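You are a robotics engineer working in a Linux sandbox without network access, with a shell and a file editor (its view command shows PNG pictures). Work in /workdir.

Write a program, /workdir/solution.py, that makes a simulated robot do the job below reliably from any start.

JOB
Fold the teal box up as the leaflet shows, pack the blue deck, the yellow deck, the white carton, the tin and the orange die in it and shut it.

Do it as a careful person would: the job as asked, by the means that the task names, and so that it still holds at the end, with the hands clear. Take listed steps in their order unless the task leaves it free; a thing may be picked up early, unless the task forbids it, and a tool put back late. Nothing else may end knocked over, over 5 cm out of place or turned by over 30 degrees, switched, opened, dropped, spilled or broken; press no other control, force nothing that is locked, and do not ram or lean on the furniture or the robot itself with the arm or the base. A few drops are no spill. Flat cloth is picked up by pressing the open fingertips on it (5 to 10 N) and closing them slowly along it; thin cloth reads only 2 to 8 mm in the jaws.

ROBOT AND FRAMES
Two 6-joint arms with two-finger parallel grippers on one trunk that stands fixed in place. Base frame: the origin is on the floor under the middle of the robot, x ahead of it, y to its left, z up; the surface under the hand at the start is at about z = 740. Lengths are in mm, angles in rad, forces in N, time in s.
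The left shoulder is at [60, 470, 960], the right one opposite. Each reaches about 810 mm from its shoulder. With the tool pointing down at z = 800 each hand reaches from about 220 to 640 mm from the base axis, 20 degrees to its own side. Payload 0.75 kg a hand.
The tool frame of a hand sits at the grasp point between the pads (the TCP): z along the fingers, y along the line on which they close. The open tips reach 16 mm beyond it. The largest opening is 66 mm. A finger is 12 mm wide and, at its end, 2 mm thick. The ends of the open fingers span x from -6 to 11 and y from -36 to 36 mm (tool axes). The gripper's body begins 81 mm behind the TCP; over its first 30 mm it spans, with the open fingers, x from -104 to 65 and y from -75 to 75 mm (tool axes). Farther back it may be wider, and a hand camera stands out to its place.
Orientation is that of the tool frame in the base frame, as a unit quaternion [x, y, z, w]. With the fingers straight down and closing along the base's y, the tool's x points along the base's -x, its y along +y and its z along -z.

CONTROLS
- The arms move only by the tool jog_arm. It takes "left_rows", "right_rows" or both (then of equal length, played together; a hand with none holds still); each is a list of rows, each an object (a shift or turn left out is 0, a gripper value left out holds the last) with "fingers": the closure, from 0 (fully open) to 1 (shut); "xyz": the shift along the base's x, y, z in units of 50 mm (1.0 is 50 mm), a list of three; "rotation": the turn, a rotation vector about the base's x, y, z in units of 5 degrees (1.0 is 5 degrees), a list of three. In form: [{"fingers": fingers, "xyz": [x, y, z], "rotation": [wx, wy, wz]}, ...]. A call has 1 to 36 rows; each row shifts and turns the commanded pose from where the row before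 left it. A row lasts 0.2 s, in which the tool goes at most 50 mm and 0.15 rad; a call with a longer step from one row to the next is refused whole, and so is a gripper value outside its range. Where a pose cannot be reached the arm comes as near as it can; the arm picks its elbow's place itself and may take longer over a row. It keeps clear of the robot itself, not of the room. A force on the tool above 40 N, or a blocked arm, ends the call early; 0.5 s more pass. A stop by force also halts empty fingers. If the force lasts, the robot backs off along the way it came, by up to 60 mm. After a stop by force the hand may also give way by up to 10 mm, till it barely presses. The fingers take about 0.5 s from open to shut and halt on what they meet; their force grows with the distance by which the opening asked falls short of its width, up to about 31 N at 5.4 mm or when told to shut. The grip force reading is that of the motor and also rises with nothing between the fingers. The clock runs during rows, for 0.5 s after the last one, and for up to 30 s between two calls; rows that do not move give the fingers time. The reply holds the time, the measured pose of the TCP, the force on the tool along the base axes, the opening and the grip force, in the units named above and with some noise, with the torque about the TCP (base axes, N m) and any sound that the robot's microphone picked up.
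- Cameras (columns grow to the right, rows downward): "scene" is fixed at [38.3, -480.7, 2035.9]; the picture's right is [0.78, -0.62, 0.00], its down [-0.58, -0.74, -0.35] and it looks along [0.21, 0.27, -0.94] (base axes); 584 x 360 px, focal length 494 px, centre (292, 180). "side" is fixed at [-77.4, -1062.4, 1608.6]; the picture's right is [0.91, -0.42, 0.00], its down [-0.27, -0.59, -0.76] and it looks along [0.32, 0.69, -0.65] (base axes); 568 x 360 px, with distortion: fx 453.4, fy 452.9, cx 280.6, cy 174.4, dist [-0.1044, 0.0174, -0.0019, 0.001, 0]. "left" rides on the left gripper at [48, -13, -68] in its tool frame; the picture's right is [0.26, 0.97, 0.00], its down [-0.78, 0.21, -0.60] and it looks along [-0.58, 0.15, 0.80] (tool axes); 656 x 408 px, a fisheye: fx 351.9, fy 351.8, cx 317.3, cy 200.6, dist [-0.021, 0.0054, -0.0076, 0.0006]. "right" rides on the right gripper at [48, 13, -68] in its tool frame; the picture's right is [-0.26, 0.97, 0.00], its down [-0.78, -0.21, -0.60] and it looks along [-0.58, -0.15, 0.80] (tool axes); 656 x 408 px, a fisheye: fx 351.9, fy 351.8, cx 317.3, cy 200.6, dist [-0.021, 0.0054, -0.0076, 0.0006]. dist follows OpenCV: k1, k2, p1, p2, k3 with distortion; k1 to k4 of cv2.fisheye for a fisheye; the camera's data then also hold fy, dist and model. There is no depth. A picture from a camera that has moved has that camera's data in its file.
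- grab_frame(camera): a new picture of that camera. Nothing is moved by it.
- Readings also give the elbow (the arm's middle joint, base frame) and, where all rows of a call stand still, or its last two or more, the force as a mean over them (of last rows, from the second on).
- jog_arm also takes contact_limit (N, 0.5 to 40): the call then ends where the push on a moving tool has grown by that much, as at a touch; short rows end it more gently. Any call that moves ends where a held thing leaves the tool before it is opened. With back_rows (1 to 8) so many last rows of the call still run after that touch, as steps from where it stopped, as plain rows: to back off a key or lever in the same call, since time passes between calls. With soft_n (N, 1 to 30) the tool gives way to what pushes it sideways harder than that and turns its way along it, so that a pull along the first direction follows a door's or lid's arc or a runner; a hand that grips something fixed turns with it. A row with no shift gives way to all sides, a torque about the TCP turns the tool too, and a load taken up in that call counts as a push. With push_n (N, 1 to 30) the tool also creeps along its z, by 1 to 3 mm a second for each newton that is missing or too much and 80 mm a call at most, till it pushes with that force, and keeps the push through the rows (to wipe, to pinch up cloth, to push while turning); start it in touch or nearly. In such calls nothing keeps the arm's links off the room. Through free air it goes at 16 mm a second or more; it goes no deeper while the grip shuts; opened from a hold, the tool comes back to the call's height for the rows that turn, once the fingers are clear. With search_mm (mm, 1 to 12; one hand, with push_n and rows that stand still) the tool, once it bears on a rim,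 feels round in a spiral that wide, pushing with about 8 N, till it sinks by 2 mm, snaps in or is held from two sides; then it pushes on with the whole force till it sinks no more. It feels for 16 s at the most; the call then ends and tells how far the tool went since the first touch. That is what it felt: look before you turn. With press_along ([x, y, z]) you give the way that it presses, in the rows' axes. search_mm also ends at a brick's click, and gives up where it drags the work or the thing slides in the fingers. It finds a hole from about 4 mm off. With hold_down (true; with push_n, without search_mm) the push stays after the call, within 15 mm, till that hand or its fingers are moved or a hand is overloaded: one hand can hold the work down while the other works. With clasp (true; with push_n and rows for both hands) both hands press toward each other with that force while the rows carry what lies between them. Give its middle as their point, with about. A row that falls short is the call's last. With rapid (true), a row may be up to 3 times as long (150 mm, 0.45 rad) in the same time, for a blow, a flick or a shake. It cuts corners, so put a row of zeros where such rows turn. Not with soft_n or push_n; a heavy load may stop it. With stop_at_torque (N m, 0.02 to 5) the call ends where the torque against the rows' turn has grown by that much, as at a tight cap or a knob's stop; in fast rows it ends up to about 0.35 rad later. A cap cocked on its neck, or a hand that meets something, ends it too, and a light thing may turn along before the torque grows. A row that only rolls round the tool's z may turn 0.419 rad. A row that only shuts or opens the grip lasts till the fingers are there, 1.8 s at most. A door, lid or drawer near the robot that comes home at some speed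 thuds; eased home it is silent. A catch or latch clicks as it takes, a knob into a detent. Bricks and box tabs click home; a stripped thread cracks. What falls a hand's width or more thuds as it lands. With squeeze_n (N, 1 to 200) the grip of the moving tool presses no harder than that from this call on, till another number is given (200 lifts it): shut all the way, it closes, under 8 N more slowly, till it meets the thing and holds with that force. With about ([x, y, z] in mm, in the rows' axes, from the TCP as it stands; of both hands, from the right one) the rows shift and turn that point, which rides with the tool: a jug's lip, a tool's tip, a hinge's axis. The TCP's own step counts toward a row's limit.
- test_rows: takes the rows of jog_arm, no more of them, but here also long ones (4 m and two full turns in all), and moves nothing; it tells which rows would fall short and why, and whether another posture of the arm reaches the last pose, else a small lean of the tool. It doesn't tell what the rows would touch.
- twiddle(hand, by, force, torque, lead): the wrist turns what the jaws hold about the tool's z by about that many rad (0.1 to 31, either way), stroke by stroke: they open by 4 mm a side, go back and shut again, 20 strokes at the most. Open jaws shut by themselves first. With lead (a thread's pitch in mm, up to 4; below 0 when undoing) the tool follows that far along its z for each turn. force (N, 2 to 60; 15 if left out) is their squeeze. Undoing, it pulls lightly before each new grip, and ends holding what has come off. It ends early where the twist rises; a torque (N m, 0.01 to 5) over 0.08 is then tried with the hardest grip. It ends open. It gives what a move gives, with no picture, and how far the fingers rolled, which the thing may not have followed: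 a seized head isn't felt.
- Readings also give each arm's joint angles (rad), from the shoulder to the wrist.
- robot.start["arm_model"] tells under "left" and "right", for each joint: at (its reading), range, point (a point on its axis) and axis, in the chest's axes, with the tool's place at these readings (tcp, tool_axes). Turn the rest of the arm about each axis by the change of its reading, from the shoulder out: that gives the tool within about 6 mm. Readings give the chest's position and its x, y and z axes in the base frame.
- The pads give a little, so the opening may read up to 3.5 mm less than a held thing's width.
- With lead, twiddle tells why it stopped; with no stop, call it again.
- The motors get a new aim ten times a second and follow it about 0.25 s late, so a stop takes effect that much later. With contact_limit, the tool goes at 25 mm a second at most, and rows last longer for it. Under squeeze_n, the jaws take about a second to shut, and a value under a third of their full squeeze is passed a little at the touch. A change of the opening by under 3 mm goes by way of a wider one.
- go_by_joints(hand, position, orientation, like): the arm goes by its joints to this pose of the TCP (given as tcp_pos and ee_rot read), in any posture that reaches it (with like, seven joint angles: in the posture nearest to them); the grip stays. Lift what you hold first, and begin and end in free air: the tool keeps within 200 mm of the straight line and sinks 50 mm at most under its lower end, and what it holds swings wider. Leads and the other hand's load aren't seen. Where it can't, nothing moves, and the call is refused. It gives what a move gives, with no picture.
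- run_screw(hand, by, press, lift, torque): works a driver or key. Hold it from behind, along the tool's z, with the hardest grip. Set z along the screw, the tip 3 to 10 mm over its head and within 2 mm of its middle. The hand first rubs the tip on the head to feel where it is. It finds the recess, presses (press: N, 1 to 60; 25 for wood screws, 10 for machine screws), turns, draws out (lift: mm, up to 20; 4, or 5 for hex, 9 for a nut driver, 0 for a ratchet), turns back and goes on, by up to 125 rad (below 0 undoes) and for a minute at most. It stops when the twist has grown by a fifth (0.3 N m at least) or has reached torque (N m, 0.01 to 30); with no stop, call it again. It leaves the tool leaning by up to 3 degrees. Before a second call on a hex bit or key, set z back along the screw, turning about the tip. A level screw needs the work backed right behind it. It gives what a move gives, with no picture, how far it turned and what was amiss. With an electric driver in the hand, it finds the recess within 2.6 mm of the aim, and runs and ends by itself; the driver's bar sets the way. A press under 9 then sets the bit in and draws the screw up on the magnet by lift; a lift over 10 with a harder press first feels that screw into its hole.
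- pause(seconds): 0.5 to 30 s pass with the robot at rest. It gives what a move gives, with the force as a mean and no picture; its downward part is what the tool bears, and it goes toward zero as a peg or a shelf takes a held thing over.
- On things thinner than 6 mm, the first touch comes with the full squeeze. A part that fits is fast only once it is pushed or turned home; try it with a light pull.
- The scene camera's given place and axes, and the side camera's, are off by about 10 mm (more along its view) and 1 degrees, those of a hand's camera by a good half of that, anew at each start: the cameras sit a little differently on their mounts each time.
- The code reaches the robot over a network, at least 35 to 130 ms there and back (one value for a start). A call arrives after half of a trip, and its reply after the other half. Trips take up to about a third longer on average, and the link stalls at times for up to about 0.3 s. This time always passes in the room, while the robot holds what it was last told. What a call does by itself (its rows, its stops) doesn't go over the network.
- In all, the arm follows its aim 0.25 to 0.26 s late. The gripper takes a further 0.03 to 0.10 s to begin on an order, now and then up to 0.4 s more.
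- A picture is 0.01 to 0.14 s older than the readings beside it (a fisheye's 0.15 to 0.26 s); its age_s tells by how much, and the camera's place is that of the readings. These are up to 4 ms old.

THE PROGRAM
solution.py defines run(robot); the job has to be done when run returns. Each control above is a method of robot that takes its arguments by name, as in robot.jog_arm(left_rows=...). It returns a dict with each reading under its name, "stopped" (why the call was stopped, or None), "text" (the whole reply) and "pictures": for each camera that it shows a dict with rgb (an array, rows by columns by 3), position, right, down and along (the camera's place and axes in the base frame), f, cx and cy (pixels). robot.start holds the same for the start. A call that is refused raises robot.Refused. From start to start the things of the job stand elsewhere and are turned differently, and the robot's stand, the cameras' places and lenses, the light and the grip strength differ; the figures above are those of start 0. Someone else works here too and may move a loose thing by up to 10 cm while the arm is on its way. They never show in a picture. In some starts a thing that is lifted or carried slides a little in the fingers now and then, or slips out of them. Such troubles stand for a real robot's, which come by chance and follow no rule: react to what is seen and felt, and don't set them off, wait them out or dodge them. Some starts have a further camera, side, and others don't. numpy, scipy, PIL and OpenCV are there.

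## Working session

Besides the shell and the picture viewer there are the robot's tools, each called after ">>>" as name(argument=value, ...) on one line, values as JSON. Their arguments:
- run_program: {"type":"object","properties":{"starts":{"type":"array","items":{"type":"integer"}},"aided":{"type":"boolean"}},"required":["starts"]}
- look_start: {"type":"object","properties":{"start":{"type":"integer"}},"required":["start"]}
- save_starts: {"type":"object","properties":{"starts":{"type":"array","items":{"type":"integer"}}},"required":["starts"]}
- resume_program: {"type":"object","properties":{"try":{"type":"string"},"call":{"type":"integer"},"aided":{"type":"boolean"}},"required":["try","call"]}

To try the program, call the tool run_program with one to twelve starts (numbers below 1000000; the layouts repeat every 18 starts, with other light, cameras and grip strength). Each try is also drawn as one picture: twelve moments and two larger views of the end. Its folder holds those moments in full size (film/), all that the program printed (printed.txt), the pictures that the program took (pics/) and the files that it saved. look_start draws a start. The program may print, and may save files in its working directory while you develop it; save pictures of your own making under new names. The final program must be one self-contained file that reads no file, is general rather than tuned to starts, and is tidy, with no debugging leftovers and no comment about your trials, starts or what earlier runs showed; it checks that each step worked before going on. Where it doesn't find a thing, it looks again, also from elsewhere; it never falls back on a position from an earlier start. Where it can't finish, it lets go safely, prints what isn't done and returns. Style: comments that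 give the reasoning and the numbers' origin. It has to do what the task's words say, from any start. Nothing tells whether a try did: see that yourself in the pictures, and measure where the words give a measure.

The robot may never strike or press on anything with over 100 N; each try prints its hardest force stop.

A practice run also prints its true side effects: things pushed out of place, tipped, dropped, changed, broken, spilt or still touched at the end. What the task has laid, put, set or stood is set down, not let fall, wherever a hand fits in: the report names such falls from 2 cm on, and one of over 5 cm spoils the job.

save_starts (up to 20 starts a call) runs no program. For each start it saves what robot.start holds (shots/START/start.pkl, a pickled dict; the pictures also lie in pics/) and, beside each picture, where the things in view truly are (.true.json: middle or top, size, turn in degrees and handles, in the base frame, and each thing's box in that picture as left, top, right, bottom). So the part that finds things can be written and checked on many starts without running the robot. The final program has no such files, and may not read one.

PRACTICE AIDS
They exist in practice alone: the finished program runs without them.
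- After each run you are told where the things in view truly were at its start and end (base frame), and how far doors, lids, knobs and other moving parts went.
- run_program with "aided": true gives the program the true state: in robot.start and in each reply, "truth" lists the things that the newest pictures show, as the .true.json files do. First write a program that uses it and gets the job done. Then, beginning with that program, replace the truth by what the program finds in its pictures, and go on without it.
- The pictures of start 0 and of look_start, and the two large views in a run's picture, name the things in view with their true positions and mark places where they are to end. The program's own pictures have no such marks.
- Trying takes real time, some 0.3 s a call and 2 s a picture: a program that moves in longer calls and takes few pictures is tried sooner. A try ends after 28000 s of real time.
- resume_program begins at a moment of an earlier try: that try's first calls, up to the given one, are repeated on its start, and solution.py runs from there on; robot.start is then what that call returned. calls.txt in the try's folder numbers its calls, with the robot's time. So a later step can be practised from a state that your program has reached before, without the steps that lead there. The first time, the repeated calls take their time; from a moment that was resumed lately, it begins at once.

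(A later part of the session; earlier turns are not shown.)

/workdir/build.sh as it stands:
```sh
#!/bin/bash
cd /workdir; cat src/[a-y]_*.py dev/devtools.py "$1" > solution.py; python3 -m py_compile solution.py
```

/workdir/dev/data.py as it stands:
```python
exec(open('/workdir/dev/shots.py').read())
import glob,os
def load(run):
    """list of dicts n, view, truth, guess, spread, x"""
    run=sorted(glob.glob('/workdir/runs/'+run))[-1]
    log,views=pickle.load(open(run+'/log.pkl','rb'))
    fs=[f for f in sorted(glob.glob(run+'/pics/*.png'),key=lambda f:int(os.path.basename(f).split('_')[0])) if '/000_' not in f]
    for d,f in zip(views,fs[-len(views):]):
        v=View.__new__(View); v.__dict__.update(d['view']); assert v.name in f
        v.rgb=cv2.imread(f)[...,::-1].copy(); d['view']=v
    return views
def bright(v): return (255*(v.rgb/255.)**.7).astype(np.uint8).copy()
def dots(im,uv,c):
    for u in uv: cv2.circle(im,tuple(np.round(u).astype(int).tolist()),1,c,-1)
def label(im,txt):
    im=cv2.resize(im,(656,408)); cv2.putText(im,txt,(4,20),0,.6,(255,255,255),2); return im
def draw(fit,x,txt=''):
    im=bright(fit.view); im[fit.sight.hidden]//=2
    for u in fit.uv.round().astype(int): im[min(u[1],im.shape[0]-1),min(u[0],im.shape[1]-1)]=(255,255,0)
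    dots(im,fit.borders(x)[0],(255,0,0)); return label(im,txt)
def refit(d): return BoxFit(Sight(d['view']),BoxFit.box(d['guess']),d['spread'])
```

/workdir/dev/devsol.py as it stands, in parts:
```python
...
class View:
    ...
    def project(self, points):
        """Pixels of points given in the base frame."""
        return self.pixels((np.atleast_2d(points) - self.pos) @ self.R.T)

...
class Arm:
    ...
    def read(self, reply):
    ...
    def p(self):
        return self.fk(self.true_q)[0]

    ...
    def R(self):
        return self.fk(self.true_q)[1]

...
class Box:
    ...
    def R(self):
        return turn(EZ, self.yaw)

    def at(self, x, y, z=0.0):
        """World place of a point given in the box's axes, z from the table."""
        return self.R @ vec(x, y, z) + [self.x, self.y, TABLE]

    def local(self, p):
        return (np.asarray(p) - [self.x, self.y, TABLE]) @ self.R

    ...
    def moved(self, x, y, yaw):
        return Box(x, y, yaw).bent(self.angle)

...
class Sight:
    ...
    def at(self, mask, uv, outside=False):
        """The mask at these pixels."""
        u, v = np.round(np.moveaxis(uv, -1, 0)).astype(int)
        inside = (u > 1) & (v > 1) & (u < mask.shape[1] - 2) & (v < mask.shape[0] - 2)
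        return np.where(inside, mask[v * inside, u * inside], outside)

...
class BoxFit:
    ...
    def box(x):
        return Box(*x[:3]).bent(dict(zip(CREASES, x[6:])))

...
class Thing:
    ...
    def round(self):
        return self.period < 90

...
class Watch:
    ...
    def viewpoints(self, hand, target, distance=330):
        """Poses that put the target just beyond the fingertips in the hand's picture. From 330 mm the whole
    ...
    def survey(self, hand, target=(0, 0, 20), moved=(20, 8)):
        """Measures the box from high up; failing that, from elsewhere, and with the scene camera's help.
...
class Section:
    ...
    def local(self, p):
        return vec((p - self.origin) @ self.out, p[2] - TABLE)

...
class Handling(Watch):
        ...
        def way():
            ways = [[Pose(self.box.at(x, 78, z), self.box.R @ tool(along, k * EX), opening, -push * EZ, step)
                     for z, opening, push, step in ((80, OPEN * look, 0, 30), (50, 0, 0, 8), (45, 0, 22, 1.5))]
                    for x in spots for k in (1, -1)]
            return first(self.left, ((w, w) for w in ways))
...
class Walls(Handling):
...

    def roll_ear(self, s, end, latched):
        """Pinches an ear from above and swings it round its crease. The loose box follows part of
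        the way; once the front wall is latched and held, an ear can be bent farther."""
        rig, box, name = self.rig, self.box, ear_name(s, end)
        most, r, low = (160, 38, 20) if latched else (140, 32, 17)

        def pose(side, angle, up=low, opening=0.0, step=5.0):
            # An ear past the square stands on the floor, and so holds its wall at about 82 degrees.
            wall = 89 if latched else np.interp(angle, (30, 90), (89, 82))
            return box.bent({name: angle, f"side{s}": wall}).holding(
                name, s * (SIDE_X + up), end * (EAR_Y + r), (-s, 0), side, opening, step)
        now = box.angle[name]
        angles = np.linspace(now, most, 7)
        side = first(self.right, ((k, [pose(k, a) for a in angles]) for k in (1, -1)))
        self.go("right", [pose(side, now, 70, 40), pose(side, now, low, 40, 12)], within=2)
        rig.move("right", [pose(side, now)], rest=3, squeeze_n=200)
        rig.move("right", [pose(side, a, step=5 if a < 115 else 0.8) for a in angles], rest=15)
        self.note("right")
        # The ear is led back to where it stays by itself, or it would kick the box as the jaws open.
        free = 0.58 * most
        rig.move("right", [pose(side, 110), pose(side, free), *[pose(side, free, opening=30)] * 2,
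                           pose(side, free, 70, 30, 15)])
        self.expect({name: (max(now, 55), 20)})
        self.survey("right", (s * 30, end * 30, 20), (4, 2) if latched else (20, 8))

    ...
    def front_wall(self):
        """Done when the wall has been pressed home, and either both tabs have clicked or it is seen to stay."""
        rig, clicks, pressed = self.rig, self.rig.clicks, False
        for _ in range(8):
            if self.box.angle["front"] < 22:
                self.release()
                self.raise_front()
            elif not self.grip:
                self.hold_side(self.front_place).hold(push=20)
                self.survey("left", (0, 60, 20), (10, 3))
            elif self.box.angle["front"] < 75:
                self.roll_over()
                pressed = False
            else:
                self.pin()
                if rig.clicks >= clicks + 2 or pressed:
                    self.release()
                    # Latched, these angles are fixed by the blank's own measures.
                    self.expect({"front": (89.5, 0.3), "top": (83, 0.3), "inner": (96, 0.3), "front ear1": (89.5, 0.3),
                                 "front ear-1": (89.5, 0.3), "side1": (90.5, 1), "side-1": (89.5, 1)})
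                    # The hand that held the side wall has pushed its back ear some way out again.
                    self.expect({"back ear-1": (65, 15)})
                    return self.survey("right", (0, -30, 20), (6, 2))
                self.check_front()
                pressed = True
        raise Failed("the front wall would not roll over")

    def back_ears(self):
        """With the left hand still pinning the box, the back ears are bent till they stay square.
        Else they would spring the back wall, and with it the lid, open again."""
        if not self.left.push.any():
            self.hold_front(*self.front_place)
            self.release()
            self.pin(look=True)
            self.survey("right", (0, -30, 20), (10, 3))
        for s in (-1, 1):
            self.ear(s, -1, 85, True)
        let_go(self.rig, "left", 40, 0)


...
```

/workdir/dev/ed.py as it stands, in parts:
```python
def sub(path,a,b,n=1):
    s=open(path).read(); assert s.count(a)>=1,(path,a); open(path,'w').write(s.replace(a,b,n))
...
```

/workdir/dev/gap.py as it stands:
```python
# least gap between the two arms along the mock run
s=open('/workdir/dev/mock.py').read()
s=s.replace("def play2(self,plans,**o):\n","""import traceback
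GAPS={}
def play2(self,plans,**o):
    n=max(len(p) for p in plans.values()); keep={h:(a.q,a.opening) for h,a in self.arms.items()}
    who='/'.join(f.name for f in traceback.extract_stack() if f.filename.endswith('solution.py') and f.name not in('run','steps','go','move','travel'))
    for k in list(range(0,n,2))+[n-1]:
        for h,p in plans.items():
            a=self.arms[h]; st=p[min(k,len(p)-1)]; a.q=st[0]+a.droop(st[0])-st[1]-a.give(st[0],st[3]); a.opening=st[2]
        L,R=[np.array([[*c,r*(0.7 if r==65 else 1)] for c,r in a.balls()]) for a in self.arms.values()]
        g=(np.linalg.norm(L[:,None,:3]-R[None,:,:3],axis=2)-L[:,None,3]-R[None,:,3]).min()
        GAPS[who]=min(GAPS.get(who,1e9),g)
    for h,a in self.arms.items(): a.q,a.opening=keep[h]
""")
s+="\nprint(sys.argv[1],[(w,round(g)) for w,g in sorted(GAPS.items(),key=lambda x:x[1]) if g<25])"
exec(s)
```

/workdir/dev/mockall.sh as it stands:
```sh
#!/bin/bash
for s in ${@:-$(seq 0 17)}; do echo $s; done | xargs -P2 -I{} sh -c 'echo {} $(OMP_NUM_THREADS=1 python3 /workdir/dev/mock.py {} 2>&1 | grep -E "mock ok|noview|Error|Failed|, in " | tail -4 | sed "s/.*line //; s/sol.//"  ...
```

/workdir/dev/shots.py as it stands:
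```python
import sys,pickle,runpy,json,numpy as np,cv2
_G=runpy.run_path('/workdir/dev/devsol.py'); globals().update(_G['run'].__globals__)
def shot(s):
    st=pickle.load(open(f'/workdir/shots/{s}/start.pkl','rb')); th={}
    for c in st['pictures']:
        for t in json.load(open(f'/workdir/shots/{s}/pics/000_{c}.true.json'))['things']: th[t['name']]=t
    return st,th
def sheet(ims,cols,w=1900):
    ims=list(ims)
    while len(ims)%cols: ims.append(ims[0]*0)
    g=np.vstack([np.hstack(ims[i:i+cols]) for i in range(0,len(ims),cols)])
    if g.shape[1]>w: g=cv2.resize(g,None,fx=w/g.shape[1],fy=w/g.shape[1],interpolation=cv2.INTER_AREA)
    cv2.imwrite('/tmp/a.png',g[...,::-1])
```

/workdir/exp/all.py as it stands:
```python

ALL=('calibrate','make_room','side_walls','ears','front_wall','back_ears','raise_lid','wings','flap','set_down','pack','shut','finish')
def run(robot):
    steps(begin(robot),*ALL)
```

View /tmp/a.png

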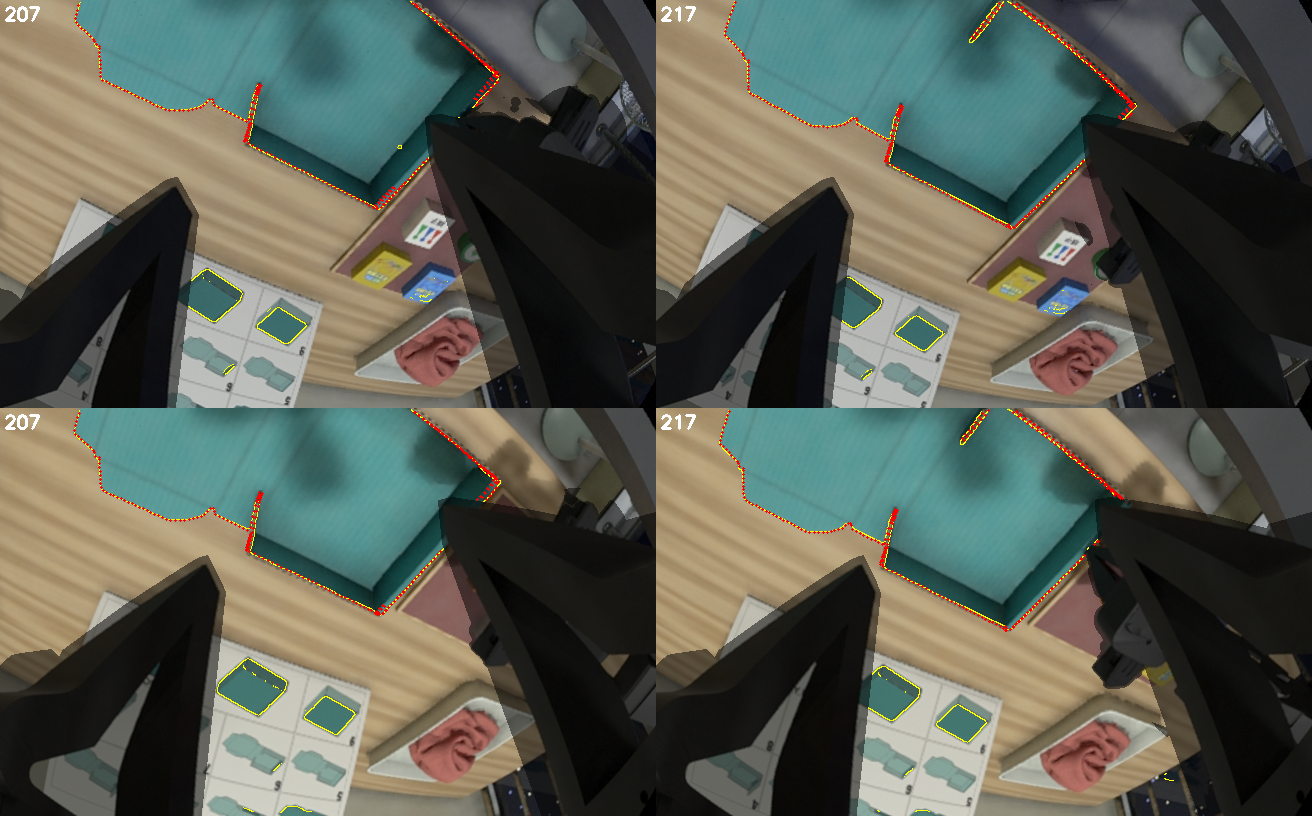

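```bash
cd /workdir; cat > /tmp/t.py <<'E'
exec(open('/workdir/dev/data.py').read())
import re
for run in ('080_start5007','080_start5004'):
    n,truth,job=pickle.load(open(f'/workdir/runs/{run}/ck_front_wall.pkl','rb'))
    v=[d for d in load(run) if d['n']==n][0]['view']; arm=job.right
    for place in ((388,-105,0),(388,-137,0),(385,-190,0)):
      job.box=job.box.moved(*place)
      for s,e in ((-1,-1),(1,-1),(-1,1),(1,1))[:2 if place[1]>-150 else 4]:
        out=[]
        for tx,ty in ((30,30),(45,40),(60,50),(70,60)):
            ps=list(job.viewpoints('right',job.box.at(s*tx,e*ty,20))); p=ps[0]
            v.pos,v.R=p.p+p.R@arm.camera_at,arm.camera_axes@p.R.T
            uv=v.project(np.array([job.box.at(s*96,e*80,43),job.box.at(s*55,e*100,43)]))
            out.append('%d %s tips %s'%(len(ps),uv.round().astype(int).ravel(),job.box.local(p.p)[:2].round()))
        print(place[1],s,e,' | '.join(out))
    print()
E
python3 /tmp/t.py
```

```text
-105 -1 -1 7 [342  -8 292  19] tips [-68. -86.] | 7 [343  13 294  39] tips [-83. -96.] | 7 [343  34 294  59] tips [ -97. -107.] | 7 [345  50 298  74] tips [-107. -117.]
-105 1 -1 7 [262 122 260  75] tips [-13. -82.] | 7 [280 115 277  67] tips [ -0. -91.] | 7 [298 107 295  58] tips [ 13. -99.] | 7 [313 103 310  54] tips [  22. -108.]
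-137 -1 -1 7 [337  -8 289  22] tips [-71. -84.] | 7 [339  13 291  42] tips [-85. -94.] | 7 [340  34 293  62] tips [-100. -105.] | 7 [343  50 297  77] tips [-110. -115.]
-137 1 -1 7 [264 125 260  79] tips [-16. -80.] | 7 [282 118 277  71] tips [ -3. -88.] | 7 [299 109 293  61] tips [ 11. -97.] | 7 [314 104 308  55] tips [  19. -105.]
-190 -1 -1 7 [327  -7 283  27] tips [-76. -80.] | 7 [331  14 287  47] tips [-90. -90.] | 7 [334  35 291  67] tips [-105. -101.] | 7 [339  50 297  81] tips [-115. -111.]
-190 1 -1 7 [269 131 260  86] tips [-20. -76.] | 7 [285 123 276  76] tips [ -7. -84.] | 7 [302 113 291  66] tips [  7. -92.] | 7 [316 107 305  59] tips [  15. -100.]
-190 -1 1 7 [436  58 424 104] tips [-70. -25.] | 7 [417  67 405 113] tips [-83. -16.] | 7 [399  75 385 120] tips [-95.  -8.] | 7 [383  78 369 123] tips [-103.    1.]
-190 1 1 7 [359 163 398 139] tips [-15. -21.] | 7 [358 148 398 122] tips [ -0. -11.] | 7 [356 131 397 105] tips [15. -0.] | 7 [352 118 394  91] tips [25.  9.]

-105 -1 -1 7 [343  -8 293  20] tips [-66. -94.] | 7 [343  14 294  40] tips [ -80. -105.] | 7 [343  34 295  60] tips [ -94. -115.] | 7 [346  50 298  75] tips [-104. -125.]
-105 1 -1 7 [262 122 260  76] tips [-12. -91.] | 7 [280 116 278  68] tips [  1. -99.] | 7 [298 108 295  59] tips [  14. -108.] | 7 [313 103 310  54] tips [  23. -116.]
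-137 -1 -1 7 [337  -7 289  22] tips [-69. -92.] | 7 [339  14 291  43] tips [ -84. -103.] | 7 [340  35 293  62] tips [ -98. -113.] | 7 [344  51 297  77] tips [-108. -123.]
-137 1 -1 7 [264 126 260  79] tips [-15. -89.] | 7 [282 118 277  71] tips [ -2. -97.] | 7 [299 110 294  62] tips [  11. -105.] | 7 [314 105 308  56] tips [  20. -114.]
-190 -1 -1 7 [328  -6 283  28] tips [-75. -89.] | 7 [331  15 287  48] tips [-89. -99.] | 7 [335  36 291  68] tips [-104. -109.] | 7 [340  51 297  82] tips [-114. -119.]
-190 1 -1 7 [269 132 260  87] tips [-20. -84.] | 7 [285 123 276  77] tips [ -7. -92.] | 7 [302 113 291  66] tips [   6. -101.] | 7 [316 107 305  60] tips [  15. -109.]
-190 -1 1 7 [436  59 424 105] tips [-68. -33.] | 7 [418  68 405 114] tips [-80. -25.] | 7 [399  76 385 121] tips [-93. -16.] | 7 [383  79 369 124] tips [-100.   -7.]
-190 1 1 7 [358 164 398 140] tips [-14. -29.] | 7 [358 148 398 123] tips [  1. -19.] | 7 [356 132 397 106] tips [16. -9.] | 7 [352 119 394  92] tips [26.  1.]
```

```bash
cd /workdir; python3 - <<'E'
exec(open('/workdir/dev/ed.py').read())
sub(J,'''return self.survey("right", (0, -30, 20), (6, 2))''','''return self.survey_ear(-1, -1, (6, 2))''')
sub(J,'''            self.survey("right", (0, -30, 20), (10, 3))''','''            self.survey_ear(-1, -1, (10, 3))''')
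sub(J,'''        self.survey("right", (s * 30, end * 30, 20), (4, 2) if latched else (20, 8))''','''        self.survey_ear(s, end, (4, 2) if latched else (20, 8))''')
sub(J,'''    def roll_ear(self''','''    def survey_ear(self, s, end, moved):
        """The picture reaches less far toward the arm than away from it, so the aim is drawn that way."""
        self.survey("right", (s * 45 - 15, end * 40 - 10, 20), moved)

    def roll_ear(self''')
E
./build.sh exp/all.py; cp solution.py dev/devsol.py; python3 dev/gap.py 3; python3 dev/gap.py 7 | tail -1;  dev/mockall.sh 0 5 16; ./final.sh
```

```text
mock ok 3911 4647.995
3 [('wings/roll_wing', -25), ('front_wall/survey_ear/survey', 4), ('front_wall/roll_over', 5), ('front_wall/roll_over/check_front', 15), ('shut/tuck/tuck_flap/both', 22), ('raise_lid/lift_lid', 23)]
7 [('wings/roll_wing', -25), ('front_wall/survey_ear/survey', 4), ('front_wall/roll_over', 5), ('front_wall/roll_over/check_front', 15), ('shut/tuck/tuck_flap/both', 22), ('raise_lid/lift_lid', 23)]
0 mock ok 3931 4723.525
5 mock ok 4688 5745.101
16 mock ok 4057 4880.465
2450 solution.py
```

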